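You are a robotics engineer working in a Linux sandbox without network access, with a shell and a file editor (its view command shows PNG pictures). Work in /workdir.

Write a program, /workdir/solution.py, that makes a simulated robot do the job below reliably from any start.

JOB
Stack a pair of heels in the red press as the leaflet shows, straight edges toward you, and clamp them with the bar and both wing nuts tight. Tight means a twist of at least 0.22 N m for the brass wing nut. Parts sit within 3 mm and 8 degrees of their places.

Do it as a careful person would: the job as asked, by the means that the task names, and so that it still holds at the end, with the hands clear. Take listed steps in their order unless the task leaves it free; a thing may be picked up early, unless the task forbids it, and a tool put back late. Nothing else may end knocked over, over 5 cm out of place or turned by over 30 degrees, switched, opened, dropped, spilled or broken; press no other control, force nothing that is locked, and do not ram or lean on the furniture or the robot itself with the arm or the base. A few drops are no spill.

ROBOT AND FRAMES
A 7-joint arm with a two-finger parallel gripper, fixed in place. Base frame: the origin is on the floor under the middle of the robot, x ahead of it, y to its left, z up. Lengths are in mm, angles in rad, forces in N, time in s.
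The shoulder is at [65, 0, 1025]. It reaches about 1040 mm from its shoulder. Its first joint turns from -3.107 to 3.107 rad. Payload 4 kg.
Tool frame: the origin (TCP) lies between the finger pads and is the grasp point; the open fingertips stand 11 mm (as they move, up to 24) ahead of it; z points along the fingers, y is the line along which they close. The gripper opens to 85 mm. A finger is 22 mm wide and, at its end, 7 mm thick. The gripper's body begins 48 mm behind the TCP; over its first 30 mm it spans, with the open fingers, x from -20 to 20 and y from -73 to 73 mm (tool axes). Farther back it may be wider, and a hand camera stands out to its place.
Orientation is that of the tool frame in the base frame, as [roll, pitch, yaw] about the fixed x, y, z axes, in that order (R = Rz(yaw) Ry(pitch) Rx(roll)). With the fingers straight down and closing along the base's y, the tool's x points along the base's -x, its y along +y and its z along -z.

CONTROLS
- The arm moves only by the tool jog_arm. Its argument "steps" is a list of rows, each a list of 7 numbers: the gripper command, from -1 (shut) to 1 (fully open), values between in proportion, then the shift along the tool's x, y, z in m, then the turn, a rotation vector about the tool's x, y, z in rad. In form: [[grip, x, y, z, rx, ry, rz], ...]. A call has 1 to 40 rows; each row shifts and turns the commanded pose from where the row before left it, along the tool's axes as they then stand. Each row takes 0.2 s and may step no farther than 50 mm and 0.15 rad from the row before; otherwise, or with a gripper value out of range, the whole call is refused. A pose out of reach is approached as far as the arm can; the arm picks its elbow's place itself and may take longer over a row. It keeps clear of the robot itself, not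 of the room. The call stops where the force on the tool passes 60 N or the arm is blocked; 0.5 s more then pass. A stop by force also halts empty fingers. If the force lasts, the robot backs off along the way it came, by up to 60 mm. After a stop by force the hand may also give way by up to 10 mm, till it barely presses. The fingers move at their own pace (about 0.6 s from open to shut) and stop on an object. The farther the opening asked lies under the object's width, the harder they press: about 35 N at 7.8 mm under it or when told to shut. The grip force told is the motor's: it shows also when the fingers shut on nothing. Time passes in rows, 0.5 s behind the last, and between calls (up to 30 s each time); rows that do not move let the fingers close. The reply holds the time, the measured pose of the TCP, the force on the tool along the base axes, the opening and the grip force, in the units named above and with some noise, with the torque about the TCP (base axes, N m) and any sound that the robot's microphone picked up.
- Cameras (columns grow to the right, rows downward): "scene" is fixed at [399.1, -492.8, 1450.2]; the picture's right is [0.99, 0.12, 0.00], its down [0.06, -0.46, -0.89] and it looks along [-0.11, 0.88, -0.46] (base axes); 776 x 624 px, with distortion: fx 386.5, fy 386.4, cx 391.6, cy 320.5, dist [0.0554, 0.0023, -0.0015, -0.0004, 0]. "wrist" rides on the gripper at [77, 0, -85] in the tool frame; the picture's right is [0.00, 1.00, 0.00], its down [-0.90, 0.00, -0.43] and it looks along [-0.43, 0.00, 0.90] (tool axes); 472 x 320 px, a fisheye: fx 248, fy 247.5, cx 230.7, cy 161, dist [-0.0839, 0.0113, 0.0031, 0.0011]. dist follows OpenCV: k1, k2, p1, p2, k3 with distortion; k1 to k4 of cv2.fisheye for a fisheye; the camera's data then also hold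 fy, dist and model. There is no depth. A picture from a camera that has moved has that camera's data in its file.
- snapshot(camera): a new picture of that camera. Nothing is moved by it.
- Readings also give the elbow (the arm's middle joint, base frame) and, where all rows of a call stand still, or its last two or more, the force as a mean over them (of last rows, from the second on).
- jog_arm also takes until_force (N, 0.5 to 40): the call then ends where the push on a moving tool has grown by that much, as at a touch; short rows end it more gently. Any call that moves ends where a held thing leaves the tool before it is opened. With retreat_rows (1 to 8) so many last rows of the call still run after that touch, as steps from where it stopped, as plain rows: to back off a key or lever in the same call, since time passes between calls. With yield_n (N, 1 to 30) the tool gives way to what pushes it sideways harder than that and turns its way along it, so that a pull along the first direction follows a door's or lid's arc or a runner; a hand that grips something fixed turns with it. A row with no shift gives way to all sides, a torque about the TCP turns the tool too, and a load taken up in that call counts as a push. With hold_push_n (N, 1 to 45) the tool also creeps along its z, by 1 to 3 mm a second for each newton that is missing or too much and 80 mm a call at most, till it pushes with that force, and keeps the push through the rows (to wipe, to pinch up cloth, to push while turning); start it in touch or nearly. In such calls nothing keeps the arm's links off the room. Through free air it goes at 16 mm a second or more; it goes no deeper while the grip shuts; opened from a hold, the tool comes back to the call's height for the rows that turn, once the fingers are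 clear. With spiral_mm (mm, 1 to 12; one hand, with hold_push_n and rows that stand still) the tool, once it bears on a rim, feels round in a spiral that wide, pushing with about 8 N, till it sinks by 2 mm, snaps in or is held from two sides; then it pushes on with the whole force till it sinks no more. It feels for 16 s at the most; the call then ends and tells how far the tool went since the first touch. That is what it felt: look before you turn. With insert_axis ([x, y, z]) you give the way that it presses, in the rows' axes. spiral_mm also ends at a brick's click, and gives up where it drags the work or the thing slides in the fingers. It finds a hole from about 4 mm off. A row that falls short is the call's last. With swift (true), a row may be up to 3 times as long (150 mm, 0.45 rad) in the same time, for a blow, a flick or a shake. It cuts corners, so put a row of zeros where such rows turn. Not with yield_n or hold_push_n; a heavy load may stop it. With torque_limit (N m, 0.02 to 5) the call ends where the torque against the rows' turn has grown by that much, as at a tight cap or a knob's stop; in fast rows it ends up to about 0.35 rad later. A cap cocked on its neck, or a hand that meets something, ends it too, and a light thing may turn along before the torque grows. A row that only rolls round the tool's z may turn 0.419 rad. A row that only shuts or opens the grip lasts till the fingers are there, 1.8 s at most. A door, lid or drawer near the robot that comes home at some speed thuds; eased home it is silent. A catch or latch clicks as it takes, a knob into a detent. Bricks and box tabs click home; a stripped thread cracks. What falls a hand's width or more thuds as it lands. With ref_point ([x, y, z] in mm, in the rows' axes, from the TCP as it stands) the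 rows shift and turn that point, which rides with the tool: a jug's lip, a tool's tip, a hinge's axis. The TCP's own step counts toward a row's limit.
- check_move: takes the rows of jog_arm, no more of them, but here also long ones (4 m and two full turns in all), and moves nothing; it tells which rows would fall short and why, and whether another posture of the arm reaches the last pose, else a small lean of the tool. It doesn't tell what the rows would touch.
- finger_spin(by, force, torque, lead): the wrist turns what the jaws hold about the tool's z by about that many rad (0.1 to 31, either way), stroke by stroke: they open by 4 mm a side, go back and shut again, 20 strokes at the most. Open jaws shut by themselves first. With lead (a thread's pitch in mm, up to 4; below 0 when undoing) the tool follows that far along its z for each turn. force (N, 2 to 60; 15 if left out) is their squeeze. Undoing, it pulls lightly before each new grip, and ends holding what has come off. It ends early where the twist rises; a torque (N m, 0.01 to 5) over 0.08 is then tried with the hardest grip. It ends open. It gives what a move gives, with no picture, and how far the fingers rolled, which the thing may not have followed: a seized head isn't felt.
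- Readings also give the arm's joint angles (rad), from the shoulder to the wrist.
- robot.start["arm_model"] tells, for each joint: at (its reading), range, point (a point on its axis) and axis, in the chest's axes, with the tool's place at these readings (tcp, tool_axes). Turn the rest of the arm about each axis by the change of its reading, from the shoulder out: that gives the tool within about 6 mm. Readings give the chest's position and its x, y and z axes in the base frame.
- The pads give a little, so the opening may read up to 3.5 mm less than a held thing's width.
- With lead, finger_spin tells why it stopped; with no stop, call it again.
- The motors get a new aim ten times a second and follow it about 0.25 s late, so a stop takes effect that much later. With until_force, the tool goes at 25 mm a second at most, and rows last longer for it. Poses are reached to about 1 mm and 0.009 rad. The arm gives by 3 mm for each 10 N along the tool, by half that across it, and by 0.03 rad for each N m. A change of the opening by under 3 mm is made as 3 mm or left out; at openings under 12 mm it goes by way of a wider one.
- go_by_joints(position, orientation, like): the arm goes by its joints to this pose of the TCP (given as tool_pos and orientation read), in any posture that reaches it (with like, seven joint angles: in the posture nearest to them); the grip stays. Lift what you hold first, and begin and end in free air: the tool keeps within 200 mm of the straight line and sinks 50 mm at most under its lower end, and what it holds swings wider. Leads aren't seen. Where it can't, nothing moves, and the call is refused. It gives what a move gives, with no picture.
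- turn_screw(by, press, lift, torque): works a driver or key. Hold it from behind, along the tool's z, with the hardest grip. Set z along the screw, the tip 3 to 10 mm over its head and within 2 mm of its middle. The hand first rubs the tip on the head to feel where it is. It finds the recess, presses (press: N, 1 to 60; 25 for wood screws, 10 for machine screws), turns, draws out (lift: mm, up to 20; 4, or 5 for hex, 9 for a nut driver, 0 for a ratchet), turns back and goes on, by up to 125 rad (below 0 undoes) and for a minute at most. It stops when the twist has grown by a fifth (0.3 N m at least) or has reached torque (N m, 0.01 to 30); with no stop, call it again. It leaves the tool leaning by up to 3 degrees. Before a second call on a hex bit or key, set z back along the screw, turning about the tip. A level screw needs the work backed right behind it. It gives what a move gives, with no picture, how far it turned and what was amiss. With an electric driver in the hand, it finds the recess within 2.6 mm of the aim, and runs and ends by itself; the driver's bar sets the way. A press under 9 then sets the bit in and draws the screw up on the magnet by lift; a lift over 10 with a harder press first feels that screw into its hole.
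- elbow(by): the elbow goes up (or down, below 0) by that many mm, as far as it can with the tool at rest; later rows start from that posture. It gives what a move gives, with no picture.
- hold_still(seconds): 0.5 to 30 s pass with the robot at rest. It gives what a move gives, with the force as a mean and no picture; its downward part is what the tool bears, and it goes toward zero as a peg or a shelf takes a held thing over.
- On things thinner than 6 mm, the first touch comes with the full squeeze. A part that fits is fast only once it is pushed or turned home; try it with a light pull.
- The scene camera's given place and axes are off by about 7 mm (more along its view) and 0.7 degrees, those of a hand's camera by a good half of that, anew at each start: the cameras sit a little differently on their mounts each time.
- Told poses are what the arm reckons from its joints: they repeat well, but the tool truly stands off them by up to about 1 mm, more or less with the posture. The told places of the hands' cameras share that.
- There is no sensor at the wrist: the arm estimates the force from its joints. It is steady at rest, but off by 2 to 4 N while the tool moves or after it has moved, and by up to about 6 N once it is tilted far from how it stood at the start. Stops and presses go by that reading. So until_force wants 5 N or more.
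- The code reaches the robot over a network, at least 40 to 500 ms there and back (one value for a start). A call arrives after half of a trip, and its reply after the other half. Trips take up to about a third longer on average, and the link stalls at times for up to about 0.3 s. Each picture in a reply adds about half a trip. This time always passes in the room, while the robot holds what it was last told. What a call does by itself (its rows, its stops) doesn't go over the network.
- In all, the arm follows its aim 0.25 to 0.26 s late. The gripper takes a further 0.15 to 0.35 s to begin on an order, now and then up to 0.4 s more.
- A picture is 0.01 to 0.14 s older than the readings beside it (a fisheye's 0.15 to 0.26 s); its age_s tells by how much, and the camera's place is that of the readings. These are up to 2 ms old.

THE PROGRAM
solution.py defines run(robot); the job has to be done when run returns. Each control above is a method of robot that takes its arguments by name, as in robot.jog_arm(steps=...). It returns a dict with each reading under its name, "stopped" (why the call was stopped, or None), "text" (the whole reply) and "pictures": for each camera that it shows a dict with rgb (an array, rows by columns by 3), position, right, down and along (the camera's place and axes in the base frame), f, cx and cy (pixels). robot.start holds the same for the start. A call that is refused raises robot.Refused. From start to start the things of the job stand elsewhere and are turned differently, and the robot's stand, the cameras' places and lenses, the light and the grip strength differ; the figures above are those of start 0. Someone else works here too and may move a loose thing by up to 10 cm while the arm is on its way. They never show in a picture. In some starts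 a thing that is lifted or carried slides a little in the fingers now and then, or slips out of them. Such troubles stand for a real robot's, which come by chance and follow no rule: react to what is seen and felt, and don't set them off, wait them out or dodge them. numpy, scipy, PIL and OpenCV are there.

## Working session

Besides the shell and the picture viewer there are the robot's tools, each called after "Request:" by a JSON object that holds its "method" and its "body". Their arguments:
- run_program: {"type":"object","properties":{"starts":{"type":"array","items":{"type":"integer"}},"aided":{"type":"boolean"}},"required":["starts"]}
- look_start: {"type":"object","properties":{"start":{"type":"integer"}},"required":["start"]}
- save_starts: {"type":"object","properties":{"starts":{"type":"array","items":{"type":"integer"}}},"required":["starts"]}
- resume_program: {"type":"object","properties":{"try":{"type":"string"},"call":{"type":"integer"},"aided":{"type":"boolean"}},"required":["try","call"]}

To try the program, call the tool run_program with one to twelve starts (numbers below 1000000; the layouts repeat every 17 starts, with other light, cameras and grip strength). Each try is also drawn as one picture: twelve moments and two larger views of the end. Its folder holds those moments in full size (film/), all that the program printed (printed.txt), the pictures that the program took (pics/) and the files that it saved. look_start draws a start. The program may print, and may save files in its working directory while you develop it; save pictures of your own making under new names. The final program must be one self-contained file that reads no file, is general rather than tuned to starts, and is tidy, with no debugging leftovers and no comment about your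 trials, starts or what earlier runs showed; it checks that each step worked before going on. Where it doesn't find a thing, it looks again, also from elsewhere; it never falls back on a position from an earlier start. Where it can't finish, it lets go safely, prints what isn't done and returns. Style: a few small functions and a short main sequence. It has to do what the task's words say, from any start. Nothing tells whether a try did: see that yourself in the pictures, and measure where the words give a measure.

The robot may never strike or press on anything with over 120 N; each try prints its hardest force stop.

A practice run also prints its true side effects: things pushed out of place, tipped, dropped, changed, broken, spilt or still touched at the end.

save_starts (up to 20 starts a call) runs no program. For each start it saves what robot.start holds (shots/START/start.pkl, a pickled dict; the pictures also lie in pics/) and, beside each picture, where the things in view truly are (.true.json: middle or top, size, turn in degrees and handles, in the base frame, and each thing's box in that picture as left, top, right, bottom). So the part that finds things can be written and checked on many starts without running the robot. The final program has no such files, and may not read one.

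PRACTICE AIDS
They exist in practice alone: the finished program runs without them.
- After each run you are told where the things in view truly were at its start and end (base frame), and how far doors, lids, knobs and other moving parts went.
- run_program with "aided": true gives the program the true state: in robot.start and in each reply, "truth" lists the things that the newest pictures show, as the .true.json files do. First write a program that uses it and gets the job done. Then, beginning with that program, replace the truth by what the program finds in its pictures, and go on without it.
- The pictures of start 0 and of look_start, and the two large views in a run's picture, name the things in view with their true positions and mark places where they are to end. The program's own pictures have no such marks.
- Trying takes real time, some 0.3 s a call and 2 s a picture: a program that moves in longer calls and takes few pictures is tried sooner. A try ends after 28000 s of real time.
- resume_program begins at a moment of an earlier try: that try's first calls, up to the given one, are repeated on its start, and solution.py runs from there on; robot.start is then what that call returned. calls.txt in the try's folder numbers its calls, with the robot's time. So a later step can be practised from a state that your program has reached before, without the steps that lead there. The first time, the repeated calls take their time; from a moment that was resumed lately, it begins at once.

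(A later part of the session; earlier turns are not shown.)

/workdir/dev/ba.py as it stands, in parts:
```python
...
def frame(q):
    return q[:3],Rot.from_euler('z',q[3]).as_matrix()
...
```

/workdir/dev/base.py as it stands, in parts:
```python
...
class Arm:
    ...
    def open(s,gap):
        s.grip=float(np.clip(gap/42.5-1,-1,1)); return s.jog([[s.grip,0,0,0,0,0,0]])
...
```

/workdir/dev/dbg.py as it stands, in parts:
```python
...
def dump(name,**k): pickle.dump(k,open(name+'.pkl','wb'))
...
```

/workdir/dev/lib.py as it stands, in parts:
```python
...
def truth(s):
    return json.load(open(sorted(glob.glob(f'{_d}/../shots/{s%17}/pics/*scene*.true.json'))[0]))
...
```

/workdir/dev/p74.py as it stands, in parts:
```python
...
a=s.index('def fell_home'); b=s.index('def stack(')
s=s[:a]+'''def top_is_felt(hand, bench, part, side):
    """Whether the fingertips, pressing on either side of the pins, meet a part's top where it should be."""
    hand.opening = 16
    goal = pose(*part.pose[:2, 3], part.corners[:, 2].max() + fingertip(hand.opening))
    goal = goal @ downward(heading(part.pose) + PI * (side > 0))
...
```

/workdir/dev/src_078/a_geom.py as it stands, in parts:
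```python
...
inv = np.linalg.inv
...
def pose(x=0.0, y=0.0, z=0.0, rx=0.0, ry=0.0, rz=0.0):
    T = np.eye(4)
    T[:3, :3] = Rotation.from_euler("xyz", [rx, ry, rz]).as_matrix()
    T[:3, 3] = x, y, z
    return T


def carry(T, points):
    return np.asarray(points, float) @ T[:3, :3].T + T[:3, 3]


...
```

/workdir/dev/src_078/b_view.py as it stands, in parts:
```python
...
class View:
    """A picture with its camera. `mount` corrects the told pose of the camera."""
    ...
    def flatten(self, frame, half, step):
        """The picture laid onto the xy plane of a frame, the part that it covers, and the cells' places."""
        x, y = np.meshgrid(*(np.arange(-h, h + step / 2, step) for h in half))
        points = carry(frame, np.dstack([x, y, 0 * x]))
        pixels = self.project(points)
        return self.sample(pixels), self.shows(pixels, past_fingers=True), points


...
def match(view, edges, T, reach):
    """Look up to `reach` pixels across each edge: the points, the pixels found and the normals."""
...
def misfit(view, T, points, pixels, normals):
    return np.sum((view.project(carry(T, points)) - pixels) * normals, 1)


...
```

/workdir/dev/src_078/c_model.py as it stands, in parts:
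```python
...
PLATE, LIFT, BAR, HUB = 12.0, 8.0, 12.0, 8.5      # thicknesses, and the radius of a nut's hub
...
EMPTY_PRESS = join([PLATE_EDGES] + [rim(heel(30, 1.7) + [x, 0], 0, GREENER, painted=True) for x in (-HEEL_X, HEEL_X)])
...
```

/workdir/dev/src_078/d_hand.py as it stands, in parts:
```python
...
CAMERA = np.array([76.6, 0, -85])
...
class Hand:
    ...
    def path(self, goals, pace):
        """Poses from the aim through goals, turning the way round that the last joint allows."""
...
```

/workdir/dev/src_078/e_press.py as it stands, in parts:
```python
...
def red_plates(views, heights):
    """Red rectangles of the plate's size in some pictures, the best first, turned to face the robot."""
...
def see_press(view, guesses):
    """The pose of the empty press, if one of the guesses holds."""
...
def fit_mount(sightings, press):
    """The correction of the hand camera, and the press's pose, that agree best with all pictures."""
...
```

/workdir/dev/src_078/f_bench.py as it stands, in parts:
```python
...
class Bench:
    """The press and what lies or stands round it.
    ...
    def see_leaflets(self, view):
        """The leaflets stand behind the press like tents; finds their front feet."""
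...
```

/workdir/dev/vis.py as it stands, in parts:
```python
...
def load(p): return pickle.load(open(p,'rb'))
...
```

View /tmp/a.png

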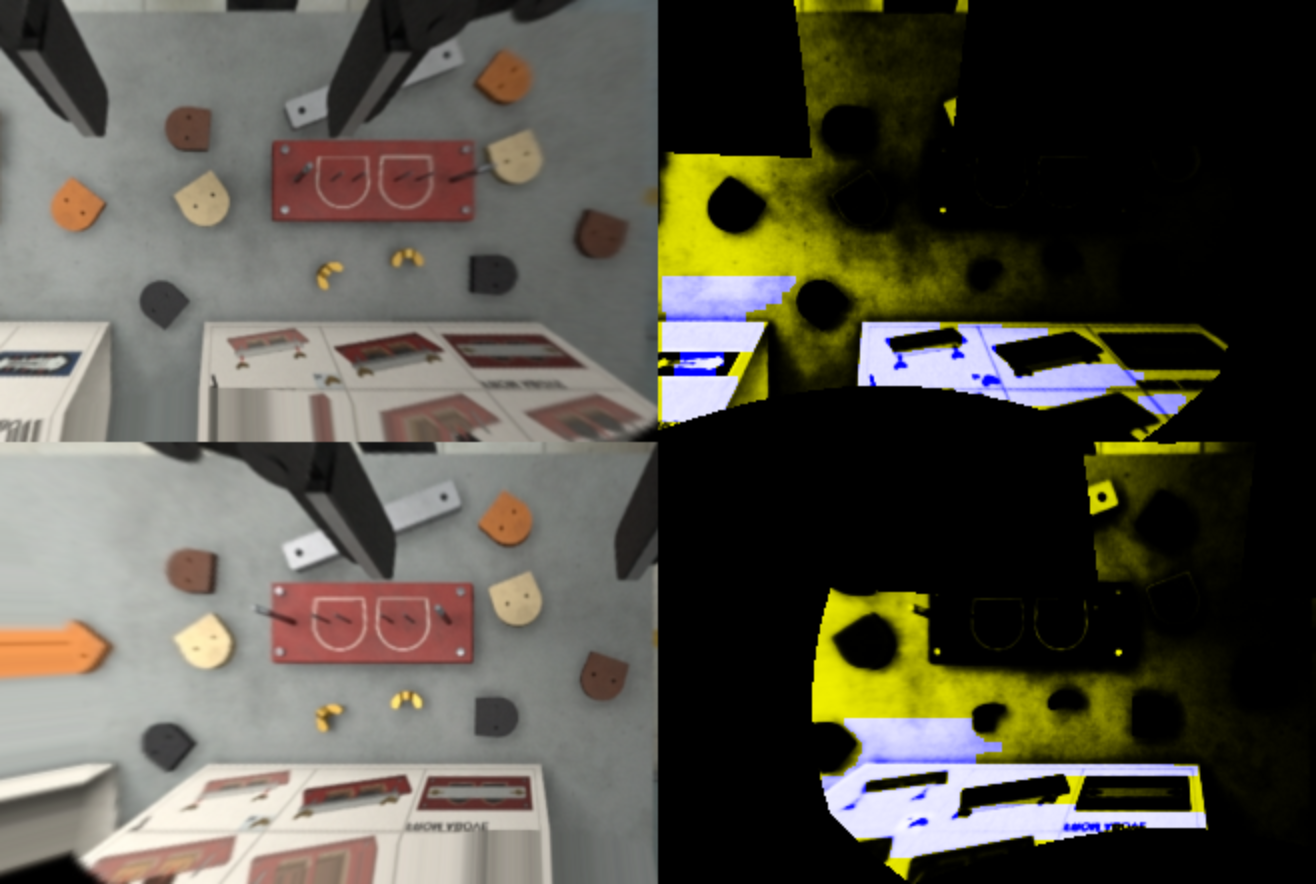

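```bash
cd /workdir/dev; nproc; ls ../runs | awk -F_ '{print $1}' | sort | uniq -c | tail -40 | tr '\n' ';'; echo; ls ../runs/075_start1050 | head -30 | tr '\n' ' '; python3 - <<'EOF'
from lib import *
for s in range(17):
    t=truth(s)['things']
    if s==0: print(t if isinstance(t,dict) else t[:3])
EOF
sed -n 1,200p src/e_press.py
```

```text
2
      1 035;      1 036;      8 037;      1 038;      1 039;      1 040;      1 041;      1 042;      1 043;     10 044;     10 048;     10 049;     10 050;      1 051;      1 052;      1 053;      1 054;      1 055;      1 056;      1 057;      1 058;     12 059;      1 060;      1 061;      1 062;      1 063;     12 064;      1 065;     12 066;      1 067;     12 068;      1 070;      1 071;      1 072;      1 073;      1 074;     12 075;      1 076;      1 077;     12 078;
calls.txt film film.png log.txt notes.txt pics printed.txt solution.py state_step0.pkl state_step1.pkl state_step10.pkl state_step11.pkl state_step12.pkl state_step2.pkl state_step3.pkl state_step4.pkl state_step5.pkl state_step6.pkl state_step7.pkl state_step8.pkl state_step9.pkl v001_find_press.pkl v002_calibrate.pkl v003_calibrate.pkl v004_calibrate.pkl v005_calibrate.pkl v006_calibrate.pkl v007_calibrate.pkl v008_calibrate.pkl v009_calibrate.pkl [{'name': 'cream heel lift', 'centre': [359.0, 610.0, 744.0], 'size': [60.0, 59.0, 8.0], 'yaw': 32.0, 'tilt': 0, 'foot_top_z': [740.0, 748.0], 'box': [412, 350, 433, 363]}, {'name': 'cream heel lift', 'centre': [689.0, 320.0, 744.0], 'size': [60.0, 59.0, 8.0], 'yaw': -67.0, 'tilt': 0, 'foot_top_z': [740.0, 748.0], 'box': [527, 415, 556, 434]}, {'name': 'orange heel lift', 'centre': [581.0, 270.0, 744.0], 'size': [57.0, 57.0, 8.0], 'yaw': 87.0, 'tilt': 0, 'foot_top_z': [740.0, 748.0], 'box': [491, 424, 516, 444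]}]

# ---------------------------------------------------------------- finding the press

def stencil(outline, step, margin):
    """A kernel that gives the mean inside an outline less the mean of a band around it."""
    size = int((np.hypot(*outline.T).max() + margin) / step) + 2
    inside = np.zeros((2 * size + 1,) * 2, np.uint8)
    cv2.fillPoly(inside, [np.round((outline / step + size) * 16).astype(np.int32)], 1, shift=4)
    band = (ndimage.distance_transform_edt(1 - inside) * step <= margin) & (inside == 0)
    return (inside / inside.sum() - band / band.sum()).astype(np.float32)


def spots(likeness, outlines, points, margin, turns, least):
    """Where one of some outlines fits a map of likeness: (score, pose) pairs, the best first."""
    step, likeness = np.linalg.norm(points[0, 1] - points[0, 0]), likeness.astype(np.float32)
    scores = np.max([[cv2.filter2D(likeness, -1, stencil(outline @ pose(rz=turn)[:2, :2].T, step, margin),
                                   borderType=cv2.BORDER_CONSTANT) for turn in turns] for outline in outlines], 0)
    best, zero = scores.max(0), np.arctan2(*(points[0, 1] - points[0, 0])[1::-1])
    peaks = np.argwhere((best == ndimage.maximum_filter(best, int(30 / step))) & (best > least))
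    found = [(best[i, j], pose(*points[i, j], rz=zero + turns[scores[:, i, j].argmax()])) for i, j in peaks]
    return sorted(found, key=lambda spot: -spot[0])


def red_plates(views, heights):
    """Red rectangles of the plate's size in some pictures, the best first, turned to face the robot."""
    found = []
    for view, z in product(views, heights):
        rgb, seen, points = view.flatten(pose(400, 0, z), (600, 900), 6)
        tones = np.log(rgb + 4)
        red, green, blue = np.moveaxis(tones - np.median((tones - tones[..., 1:2])[seen], 0), -1, 0)
        likeness = np.clip((red - green - 1.5 * abs(green - blue) - 0.15) / 0.25, 0, 1) * seen
        found += spots(likeness, [box(125, 50)], points, 20, np.arange(0, PI, PI / 36), 0.35)
    found = [T for _, T in sorted(found, key=lambda spot: -spot[0])]
    return [T @ pose(rz=PI * (np.cos(heading(T) + PI / 2 - bearing(T)) < 0)) for T in found]


def see_press(view, guesses):
    """The pose of the empty press, if one of the guesses holds."""
    for guess in guesses:
        T, _ = refine(view, PLATE_EDGES, guess, [10, 10, 15, 0, 0, 0.1], (9, 6, 3))
        both_ways = [refine(view, EMPTY_PRESS, T @ pose(rz=turn), [3, 3, 5, 0, 0, 0.03]) for turn in (0, PI)]
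        press, share = max(both_ways, key=lambda found: found[1])
        if share > 0.7:
            return press
    return None


def find_press(hand):
    """Looks from above at whatever might be the press, and then all round."""
    level = 750.0     # a first guess of a workbench's height
    leads = [T[:3, 3] for T in red_plates(map(View, hand.robot.start["pictures"].values()), [level])[:4]]
    leads += [SHOULDER + [520 * np.cos(a), 520 * np.sin(a), level - SHOULDER[2]] for a in (0.7, 0, -0.7, 1.4)]
    for lead in leads:
        goal = looking_at([*lead[:2], level], 400, bearing(pose(*lead)) + PI, 0.2)
        if in_reach(goal) and hand.unwind(goal):
            view = hand.look()
            press = see_press(view, red_plates([view], level + np.arange(-80, 81, 20))[:4])
            if press is not None:
                return press
    raise Trouble("the red press was not found")


def fit_mount(sightings, press):
    """The correction of the hand camera, and the press's pose, that agree best with all pictures."""
    doubt = np.array([4, 4, 6, 0.007, 0.007, 0.007, 30, 30, 30, 0.1])

    def errors(scaled):
        x = scaled * doubt
        for view, _ in sightings:
            view.pose = view.told @ pose(*x[:6])
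        T = press @ pose(*x[6:9], rz=x[9])
        return np.concatenate([3 * scaled, *(misfit(view, T, *found) for view, found in sightings)])

    x = least_squares(errors, np.zeros(10)).x * doubt
    return pose(*x[:6]), press @ pose(*x[6:9], rz=x[9])


def calibrate(hand, press):
    """Looks at the press from all sides to learn how the hand camera sits; gives the press's pose."""
    sightings = []
    for x, distance, turn, lean in ((0, 330, 0, 0.3), (-70, 210, 0, 0.45), (70, 210, 0, 0), (40, 190, -1.2, 0),
                                    (0, 210, -2.3, 0), (0, 230, -1.2, 0.4), (0, 230, 1.2, 0.4),
                                    (0, 210, 2.3, 0), (-40, 190, 1.2, 0)):
        goal = looking_at(carry(press, [x, 0, 0]), distance, bearing(press) + PI + turn, lean)
        if in_reach(goal):
            hand.go(goal)
            view = hand.look()
            seen = see_press(view, [press])
            if seen is not None:
                found = match(view, EMPTY_PRESS, seen, 1.5)
                sightings.append((view, [values[abs(misfit(view, seen, *found)) < 0.8] for values in found]))
                hand.mount, press = fit_mount(sightings, press)
    if len(sightings) < 4:
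        raise Trouble("the press is not seen well enough")
    return press
```

```bash
cd /workdir/dev; ls ../runs/075_start1050 | grep survey | head -12 | tr '\n' ' '; python3 - <<'EOF'
from lib import *
for s in range(17):
    t=truth(s)['things']
    pr=[x for x in t if 'press' in x['name'] and 'bar' not in x['name']]
    if s==0: print(sorted({x['name'] for x in t}))
    P=pose(*pr[0]['centre'],rz=np.radians(pr[0]['yaw']))
    print(s,[(x['name'][:12],carry(inv(P),x['centre']).round().tolist(),x['size'],x['yaw']-pr[0]['yaw']) for x in t if 'leaflet' in x['name']])
EOF
ls -d ../runs/*/ | while read d; do n=$(ls $d | grep -c "_survey.pkl"); [ $n -ge 4 ] && echo $d; done | wc -l
```

```text
v010_survey.pkl v011_survey.pkl v012_survey.pkl v013_survey.pkl ['black top piece', 'brass wing nut', 'brown heel lift', 'cream heel lift', 'orange heel lift', 'press bar', 'red lasting pin']
123Traceback (most recent call last):
  File "<stdin>", line 6, in <module>
IndexError: list index out of range
```

```bash
cd /workdir/dev; cat > t57.py <<'EOF'
# regression set of first surveys: {run: (press, [view pickles])}
from lib import *
from PIL import Image
def pic(f):
    d=json.load(open(f[:-4]+'.json')); d['rgb']=np.array(Image.open(f).convert('RGB')); return d
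out={}
for d in sorted(glob.glob('/workdir/runs/*')):
    name=os.path.basename(d)
    if os.path.exists(d+'/state_step0.pkl'):
        vs=sorted(glob.glob(d+'/v*_survey.pkl'))[:4]
        if len(vs)==4 and int(os.path.basename(vs[0])[1:4])<16:
            out[name]=(pickle.load(open(d+'/state_step0.pkl','rb'))['press'],[pickle.load(open(v,'rb')) for v in vs])
    elif name[:3] in ('068','078'):
        try:
            offset=np.zeros(3)
            st=pickle.load(open('/workdir/shots/1060/start.pkl','rb'))
            offset=st['pictures']['wrist']['position']-carry(pose(*st['tool_pos'],*st['orientation']),CAMERA)
            fs=[f for f in sorted(glob.glob(d+'/pics/*_wrist.png')) if not f.endswith('000_wrist.png')]
            v=View(pic(fs[0]),offset); press=see_press(v,red_plates([v],750+np.arange(-80,81,20))[:4])
            mount=np.eye(4); S=[]; k=1
            for f in fs[1:10]:
                view=View(pic(f),offset,mount)
                if np.linalg.norm(view.pose[:3,3]-press[:3,3])>365: break
                k+=1
                seen=see_press(view,[press])
                if seen is not None:
                    found=match(view,EMPTY_PRESS,seen,1.5); S.append((view,[x[abs(misfit(view,seen,*found))<0.8] for x in found])); mount,press=fit_mount(S,press)
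            out[name]=(press,[dict(pic=pic(f),offset=offset,mount=mount) for f in fs[k:k+4]])
        except Exception as e: print(name,e)
print(len(out))
pickle.dump(out,open('/tmp/surveys.pkl','wb'))
EOF
time python3 t57.py
cat > t58.py <<'EOF'
from lib import *
S=pickle.load(open('/tmp/surveys.pkl','rb'))
for name,(press,vs) in S.items():
    b=Bench(press)
    for d in vs[1:3]: b.see_leaflets(View(d['pic'],d['offset'],d['mount']))
    L=[carry(inv(b.frame),l).round().astype(int) for l in b.leaflets]
    print(name,int(name.split('start')[1])%17,[(*l[0,:2].tolist(),*l[3,:2].tolist()) for l in L])
EOF
python3 t58.py | sort -k2,2n > /tmp/old.txt; cat /tmp/old.txt
```

```text
134
025_start0 0 [(-460, 180, -335, 180), (-200, 188, 225, 186)]
044_start102 0 [(-460, 178, -335, 178), (-202, 187, 228, 184)]
050_start119 0 [(-460, 182, -338, 177), (-203, 188, 75, 188)]
059_start1003 0 [(-460, 178, -335, 178), (-202, 188, 228, 184)]
064_start1020 0 [(-460, 180, -335, 177), (-200, 189, 223, 185)]
068_start1037 0 [(-460, 182, -338, 179), (-200, 190, 112, 187)]
075_start1054 0 [(-460, 177, -335, 178), (-200, 187, 227, 184)]
025_start1 1 [(-460, 178, -335, 178), (-218, 184, 207, 177)]
037_start1 1 [(-460, 178, -335, 177), (-217, 184, 208, 178)]
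044_start103 1 [(-460, 180, -338, 180), (-220, 184, 205, 180)]
050_start120 1 [(-460, 189, -338, 184), (-215, 168, 232, 243)]
059_start1004 1 [(-460, 184, -337, 181), (-220, 184, 205, 180)]
064_start1021 1 [(-460, 182, -338, 179), (-220, 185, 203, 179)]
068_start1038 1 [(-460, 186, -340, 182), (-220, 168, 230, 231)]
075_start1055 1 [(-460, 180, -338, 180), (-220, 167, 232, 232)]
025_start2 2 [(-460, 178, -335, 177), (-233, 154, 195, 174)]
044_start104 2 [(-460, 179, -338, 177), (-233, 154, 195, 174)]
048_start138 2 [(-415, 123, -103, 123), (-37, 162, 178, 175)]
049_start138 2 [(-408, 122, -103, 123), (-38, 162, 157, 173)]
050_start121 2 [(-460, 178, -335, 178), (-232, 154, 198, 174)]
059_start1005 2 [(-460, 178, -335, 178), (-235, 154, 198, 173)]
064_start1022 2 [(-460, 180, -337, 179), (-225, 141, 245, 221)]
068_start1039 2 [(-460, 183, -338, 179), (-233, 153, 217, 182)]
075_start1056 2 [(-460, 178, -335, 177), (-235, 154, 195, 173)]
027_start3 3 [(-460, 180, -335, 180), (-218, 178, 212, 177)]
044_start105 3 [(-460, 177, -338, 178), (-218, 178, 207, 177)]
050_start122 3 [(-460, 182, -340, 182), (-210, 178, 208, 180)]
059_start1006 3 [(-460, 181, -335, 177), (-217, 178, 207, 179)]
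064_start1023 3 [(-460, 180, -335, 180), (-218, 178, 212, 177)]
068_start1040 3 [(-460, 180, -335, 180), (-218, 177, 208, 180)]
075_start1057 3 [(-460, 180, -338, 178), (-215, 178, 208, 179)]
027_start4 4 [(-460, 183, -338, 183), (-178, 191, 247, 187)]
037_start4 4 [(-460, 185, -338, 179), (-177, 188, 248, 187)]
044_start106 4 [(-460, 177, -335, 177), (-178, 188, 250, 187)]
050_start123 4 [(-460, 177, -335, 178), (-177, 188, 248, 187)]
059_start1007 4 [(-460, 177, -338, 178), (-177, 188, 245, 187)]
066_start1024 4 [(-460, 180, -337, 181), (-177, 188, 245, 187)]
068_start1041 4 [(-460, 180, -337, 180), (-177, 170, 263, 236)]
075_start1058 4 [(-460, 183, -338, 180), (-178, 188, 247, 187)]
027_start5 5 [(-460, 177, -335, 178), (-198, 183, 228, 182)]
037_start5 5 [(-460, 177, -337, 180), (-197, 183, 200, 182)]
044_start107 5 [(-460, 178, -335, 178), (-198, 183, 232, 182)]
048_start107 5 [(-460, 177, -335, 180), (-195, 183, 230, 182)]
048_start124 5 [(-460, 182, -338, 179), (-197, 171, 240, 241)]
059_start1008 5 [(-460, 183, -338, 179), (-195, 184, 225, 191)]
066_start1025 5 [(-460, 177, -335, 177), (-195, 183, 233, 182)]
068_start1042 5 [(-460, 180, -335, 177), (-195, 183, 232, 182)]
078_start1059 5 [(-460, 178, -335, 178), (-197, 183, 205, 182)]
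027_start6 6 [(-460, 184, -335, 179), (-215, 180, 215, 177)]
048_start108 6 [(-460, 180, -338, 180), (-215, 179, 208, 179)]
049_start108 6 [(-460, 182, -338, 180), (-215, 179, 208, 180)]
050_start125 6 [(-460, 180, -335, 180), (-218, 178, 213, 178)]
059_start1009 6 [(-460, 180, -335, 180), (-215, 165, 237, 215)]
066_start1026 6 [(-460, 178, -335, 178), (-217, 177, 207, 179)]
068_start1043 6 [(-460, 180, -335, 180), (-218, 178, 210, 177)]
075_start1043 6 [(-460, 179, -335, 177), (-218, 178, 212, 177)]
078_start1060 6 [(-460, 120, -75, 120), (25, 177, 208, 179)]
027_start7 7 [(-460, 177, -335, 177), (-217, 178, 208, 177)]
044_start109 7 [(-460, 182, -335, 179), (-218, 178, 207, 180)]
050_start126 7 [(-460, 186, -335, 179), (-215, 180, 215, 177)]
059_start1010 7 [(-460, 181, -335, 178), (-220, 178, 208, 177)]
066_start1027 7 [(-220, 177, 183, 180)]
068_start1044 7 [(-460, 179, -338, 180), (-218, 169, 230, 199)]
078_start1061 7 [(-460, 178, -335, 177), (-217, 178, 213, 178)]
027_start8 8 [(-460, 178, -335, 178), (-215, 178, 210, 177)]
037_start8 8 [(-460, 177, -335, 178), (-218, 178, 210, 177)]
044_start110 8 [(-460, 182, -338, 179), (-218, 180, 205, 180)]
048_start161 8 [(-460, 180, -335, 180), (-218, 178, 208, 180)]
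059_start1011 8 [(-460, 189, -340, 184), (-215, 181, 212, 180)]
066_start1028 8 [(-460, 180, -335, 180), (-217, 180, 208, 180)]
068_start1045 8 [(-460, 187, -340, 184), (-215, 181, 185, 180)]
078_start1062 8 [(-460, 177, -338, 177), (-218, 179, 205, 181)]
031_start9 9 [(-460, 180, -335, 180), (-205, 189, 220, 187)]
037_start9 9 [(-460, 183, -335, 175), (-200, 188, 220, 188)]
048_start111 9 [(-460, 180, -335, 180), (-208, 188, 218, 187)]
048_start128 9 [(-460, 177, -335, 177), (-207, 188, 220, 187)]
049_start111 9 [(-460, 181, -335, 178), (-208, 188, 220, 188)]
064_start1012 9 [(-460, 180, -335, 180), (-205, 188, 220, 188)]
066_start1029 9 [(-460, 179, -338, 177), (-205, 188, 223, 187)]
068_start1046 9 [(-460, 180, -338, 180), (-208, 188, 220, 187)]
078_start1063 9 [(-460, 179, -335, 180), (-205, 188, 108, 187)]
031_start10 10 [(-460, 178, -335, 178), (-222, 147, 205, 174)]
049_start112 10 [(-460, 184, -335, 176), (-220, 148, 205, 173)]
050_start112 10 [(-460, 185, -338, 178), (-220, 148, 205, 174)]
064_start1013 10 [(-460, 182, -338, 179), (-220, 148, 205, 175)]
066_start1030 10 [(-460, 180, -335, 180), (-222, 147, 208, 174)]
068_start1047 10 [(-460, 177, -335, 178), (-222, 147, 208, 174)]
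078_start1064 10 [(-460, 178, -335, 178), (-223, 147, 207, 174)]
031_start11 11 [(-220, 178, 213, 177)]
037_start11 11 [(-460, 178, -335, 178), (-217, 178, 213, 178)]
050_start113 11 [(-460, 178, -335, 178), (-218, 178, 208, 179)]
064_start1014 11 [(-460, 177, -338, 178), (-218, 179, 208, 179)]
066_start1031 11 [(-460, 177, -335, 177), (-218, 178, 210, 177)]
075_start1048 11 [(-460, 178, -335, 178), (-220, 177, 208, 179)]
078_start1065 11 [(-460, 178, -335, 178), (-218, 178, 212, 178)]
031_start12 12 [(-460, 178, -335, 177), (-215, 173, 212, 176)]
049_start114 12 [(-460, 178, -335, 178), (-218, 173, 212, 176)]
064_start1015 12 [(-220, 172, 210, 176)]
066_start1032 12 [(-460, 181, -335, 178), (-215, 173, 210, 177)]
075_start1049 12 [(-460, 180, -335, 180), (-215, 174, 210, 177)]
078_start1066 12 [(-460, 178, -335, 178), (-218, 173, 210, 177)]
031_start13 13 [(-460, 180, -337, 178), (-227, 185, 200, 172)]
048_start132 13 [(-460, 183, -338, 179), (-225, 187, 172, 173)]
048_start149 13 [(-460, 182, -337, 179), (-225, 186, 200, 172)]
049_start115 13 [(-460, 178, -335, 178), (-228, 184, 197, 172)]
064_start1016 13 [(-460, 180, -338, 180), (-228, 185, 197, 172)]
066_start1033 13 [(-460, 180, -335, 177), (-225, 185, 202, 172)]
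075_start1050 13 [(-460, 180, -335, 180), (-225, 186, 198, 172)]
078_start1067 13 [(-460, 179, -338, 177), (-228, 173, 222, 199)]
031_start14 14 [(-460, 182, -338, 179), (-208, 191, 215, 187)]
037_start14 14 [(-460, 181, -338, 179), (-210, 190, 215, 187)]
049_start116 14 [(-460, 177, -335, 178), (-210, 188, 218, 187)]
059_start1000 14 [(-460, 178, -335, 178), (-210, 188, 217, 187)]
064_start1017 14 [(-460, 177, -335, 178), (-210, 188, 215, 187)]
066_start1034 14 [(-460, 180, -335, 180), (-210, 188, 215, 187)]
075_start1051 14 [(-460, 183, -338, 176), (-210, 188, 215, 187)]
078_start1068 14 [(-460, 180, -335, 177), (-210, 188, 215, 187)]
031_start15 15 [(-460, 184, -338, 178), (-180, 144, 240, 168)]
037_start15 15 [(-460, 180, -338, 180), (-180, 144, 245, 168)]
049_start117 15 [(-460, 178, -335, 178), (-183, 143, 245, 168)]
050_start117 15 [(-460, 178, -335, 178), (-182, 144, 243, 168)]
059_start1001 15 [(-460, 181, -335, 178), (-180, 143, 245, 168)]
064_start1018 15 [(-460, 184, -338, 179), (-180, 145, 112, 162)]
066_start1035 15 [(-460, 177, -335, 177), (-182, 143, 243, 168)]
075_start1052 15 [(-460, 181, -335, 180), (-180, 144, 245, 168)]
078_start1069 15 [(-460, 180, -335, 180), (-182, 144, 243, 168)]
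031_start16 16 [(-460, 177, -335, 177), (-258, 161, 232, 173)]
048_start135 16 [(-460, 180, -338, 180), (-252, 154, 228, 189)]
049_start118 16 [(-460, 179, -338, 182), (-258, 166, 165, 165)]
059_start1002 16 [(-460, 180, -337, 180), (-257, 161, 235, 174)]
064_start1019 16 [(-460, 180, -335, 180), (-260, 147, 232, 218)]
068_start1036 16 [(-460, 178, -335, 178), (-260, 162, 235, 164)]
075_start1053 16 [(-460, 177, -335, 177), (-258, 162, 232, 170)]
078_start1070 16 [(-460, 180, -335, 180), (-258, 165, 170, 165)]
real	0m49.199s
user	1m0.720s
sys	0m1.316s
```

```bash
cd /workdir/dev; cat > t59.py <<'EOF'
from lib import *
S=pickle.load(open('/tmp/surveys.pkl','rb'))
rows=[]
for name in sys.argv[1:]:
    press,vs=S[name]; b=Bench(press); ims=[]
    for d in vs[1:3]:
        view=View(d['pic'],d['offset'],d['mount'])
        rgb,seen,points=view.flatten(b.frame@pose(*b.MIDDLE,LIFT),b.HALF,b.CELL)
        im=(rgb*(0.45+0.55*seen[...,None])).astype(np.uint8)[110:200]
        ims.append(im)
    im=cv2.resize(np.hstack(ims),None,fx=2,fy=2); cv2.putText(im,name,(5,15),0,0.5,(255,255,0),1); rows.append(im)
cv2.imwrite('/tmp/a.png',np.vstack(rows)[...,::-1])
EOF
python3 t59.py 066_start1027 031_start11 064_start1015 050_start119 064_start1018 050_start120 049_start138; sed -n 1,80p src/b_view.py
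```

```text
# ---------------------------------------------------------------- pictures

class View:
    """A picture with its camera. `mount` corrects the told pose of the camera."""

    def __init__(self, picture, offset=0.0, mount=np.eye(4)):
        self.lens = picture
        self.rgb = ndimage.gaussian_filter(picture["rgb"].astype(np.float32), (0.5, 0.5, 0))
        self.told = np.eye(4)
        axes = np.transpose([picture["right"], picture["down"], picture["along"]])
        self.told[:3, :3] = Rotation.from_matrix(axes).as_matrix()
        self.told[:3, 3] = np.asarray(picture["position"]) - offset
        self.pose = self.told @ mount

    def project(self, points):
        lens, k = self.lens, self.lens["dist"]
        x, y, z = np.moveaxis(carry(inv(self.pose), points), -1, 0)
        if lens["model"] == "fisheye":
            radius = np.hypot(x, y) + 1e-9
            angle = np.minimum(np.arctan2(radius, z), 1.5)
            scale = angle * np.polyval([*k[3::-1], 1], angle ** 2) / radius
        else:
            z = np.maximum(z, 1e-3)
            scale = np.polyval([k[1], k[0], 1], np.minimum((x * x + y * y) / z ** 2, 4)) / z
        return np.stack([lens["f"] * x * scale + lens["cx"], lens["fy"] * y * scale + lens["cy"]], -1)

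    def sample(self, pixels):
        at = [pixels[..., 1], pixels[..., 0]]
        return np.stack([ndimage.map_coordinates(self.rgb[..., c], at, order=1, mode="nearest")
                         for c in range(3)], -1)

    def shows(self, pixels, past_fingers=False):
        """Which pixels lie in the picture and, if asked, clear of the open fingers."""
        rows, columns = self.rgb.shape[:2]
        u, v = pixels[..., 0], pixels[..., 1]
        good = (u > 2) & (u < columns - 3) & (v > 2) & (v < rows - 3)
        if self.lens["model"] == "fisheye":
            good &= np.hypot(u - self.lens["cx"], v - self.lens["cy"]) < 0.93 * self.lens["f"]
            if past_fingers:
                good &= (v < 0.58 * rows) | ((abs(u - self.lens["cx"]) < 0.12 * columns) & (v < 0.88 * rows))
        return good

    def flatten(self, frame, half, step):
        """The picture laid onto the xy plane of a frame, the part that it covers, and the cells' places."""
        x, y = np.meshgrid(*(np.arange(-h, h + step / 2, step) for h in half))
        points = carry(frame, np.dstack([x, y, 0 * x]))
        pixels = self.project(points)
        return self.sample(pixels), self.shows(pixels, past_fingers=True), points


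@dataclass
class Edges:
    """Points on a thing's edges with their outward normals, in the thing's frame.

    `step` is the change of colour on crossing outward (zero: any). `depth` is the height of the
    wall under the point, whose foot makes the outline wherever that wall faces the camera.
    `painted` marks the middle of a thin line, where the colour steps there and back.
    """
    points: np.ndarray
    normals: np.ndarray
    step: np.ndarray
    depth: np.ndarray
    painted: np.ndarray

    def __add__(self, other):
        return Edges(*(np.concatenate(pair) for pair in zip(vars(self).values(), vars(other).values())))

    def where(self, keep):
        return Edges(*(values[keep] for values in vars(self).values()))

    def seen(self, view, T):
        """The outline's points in the thing's frame, their pixels and their normals in the picture."""
        eye = (inv(T) @ view.pose)[:3, 3]
        facing = np.sum((eye - self.points) * self.normals, 1) > 0
        points = self.points - np.outer(facing * self.depth, [0, 0, 1])
        pixels = view.project(carry(T, points))
        along = view.project(carry(T, points + 0.2 * np.cross([0, 0, 1], self.normals))) - pixels
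        across = along[:, ::-1] * [-1, 1]
        return points, pixels, across / np.linalg.norm(across, axis=1, keepdims=True)
```

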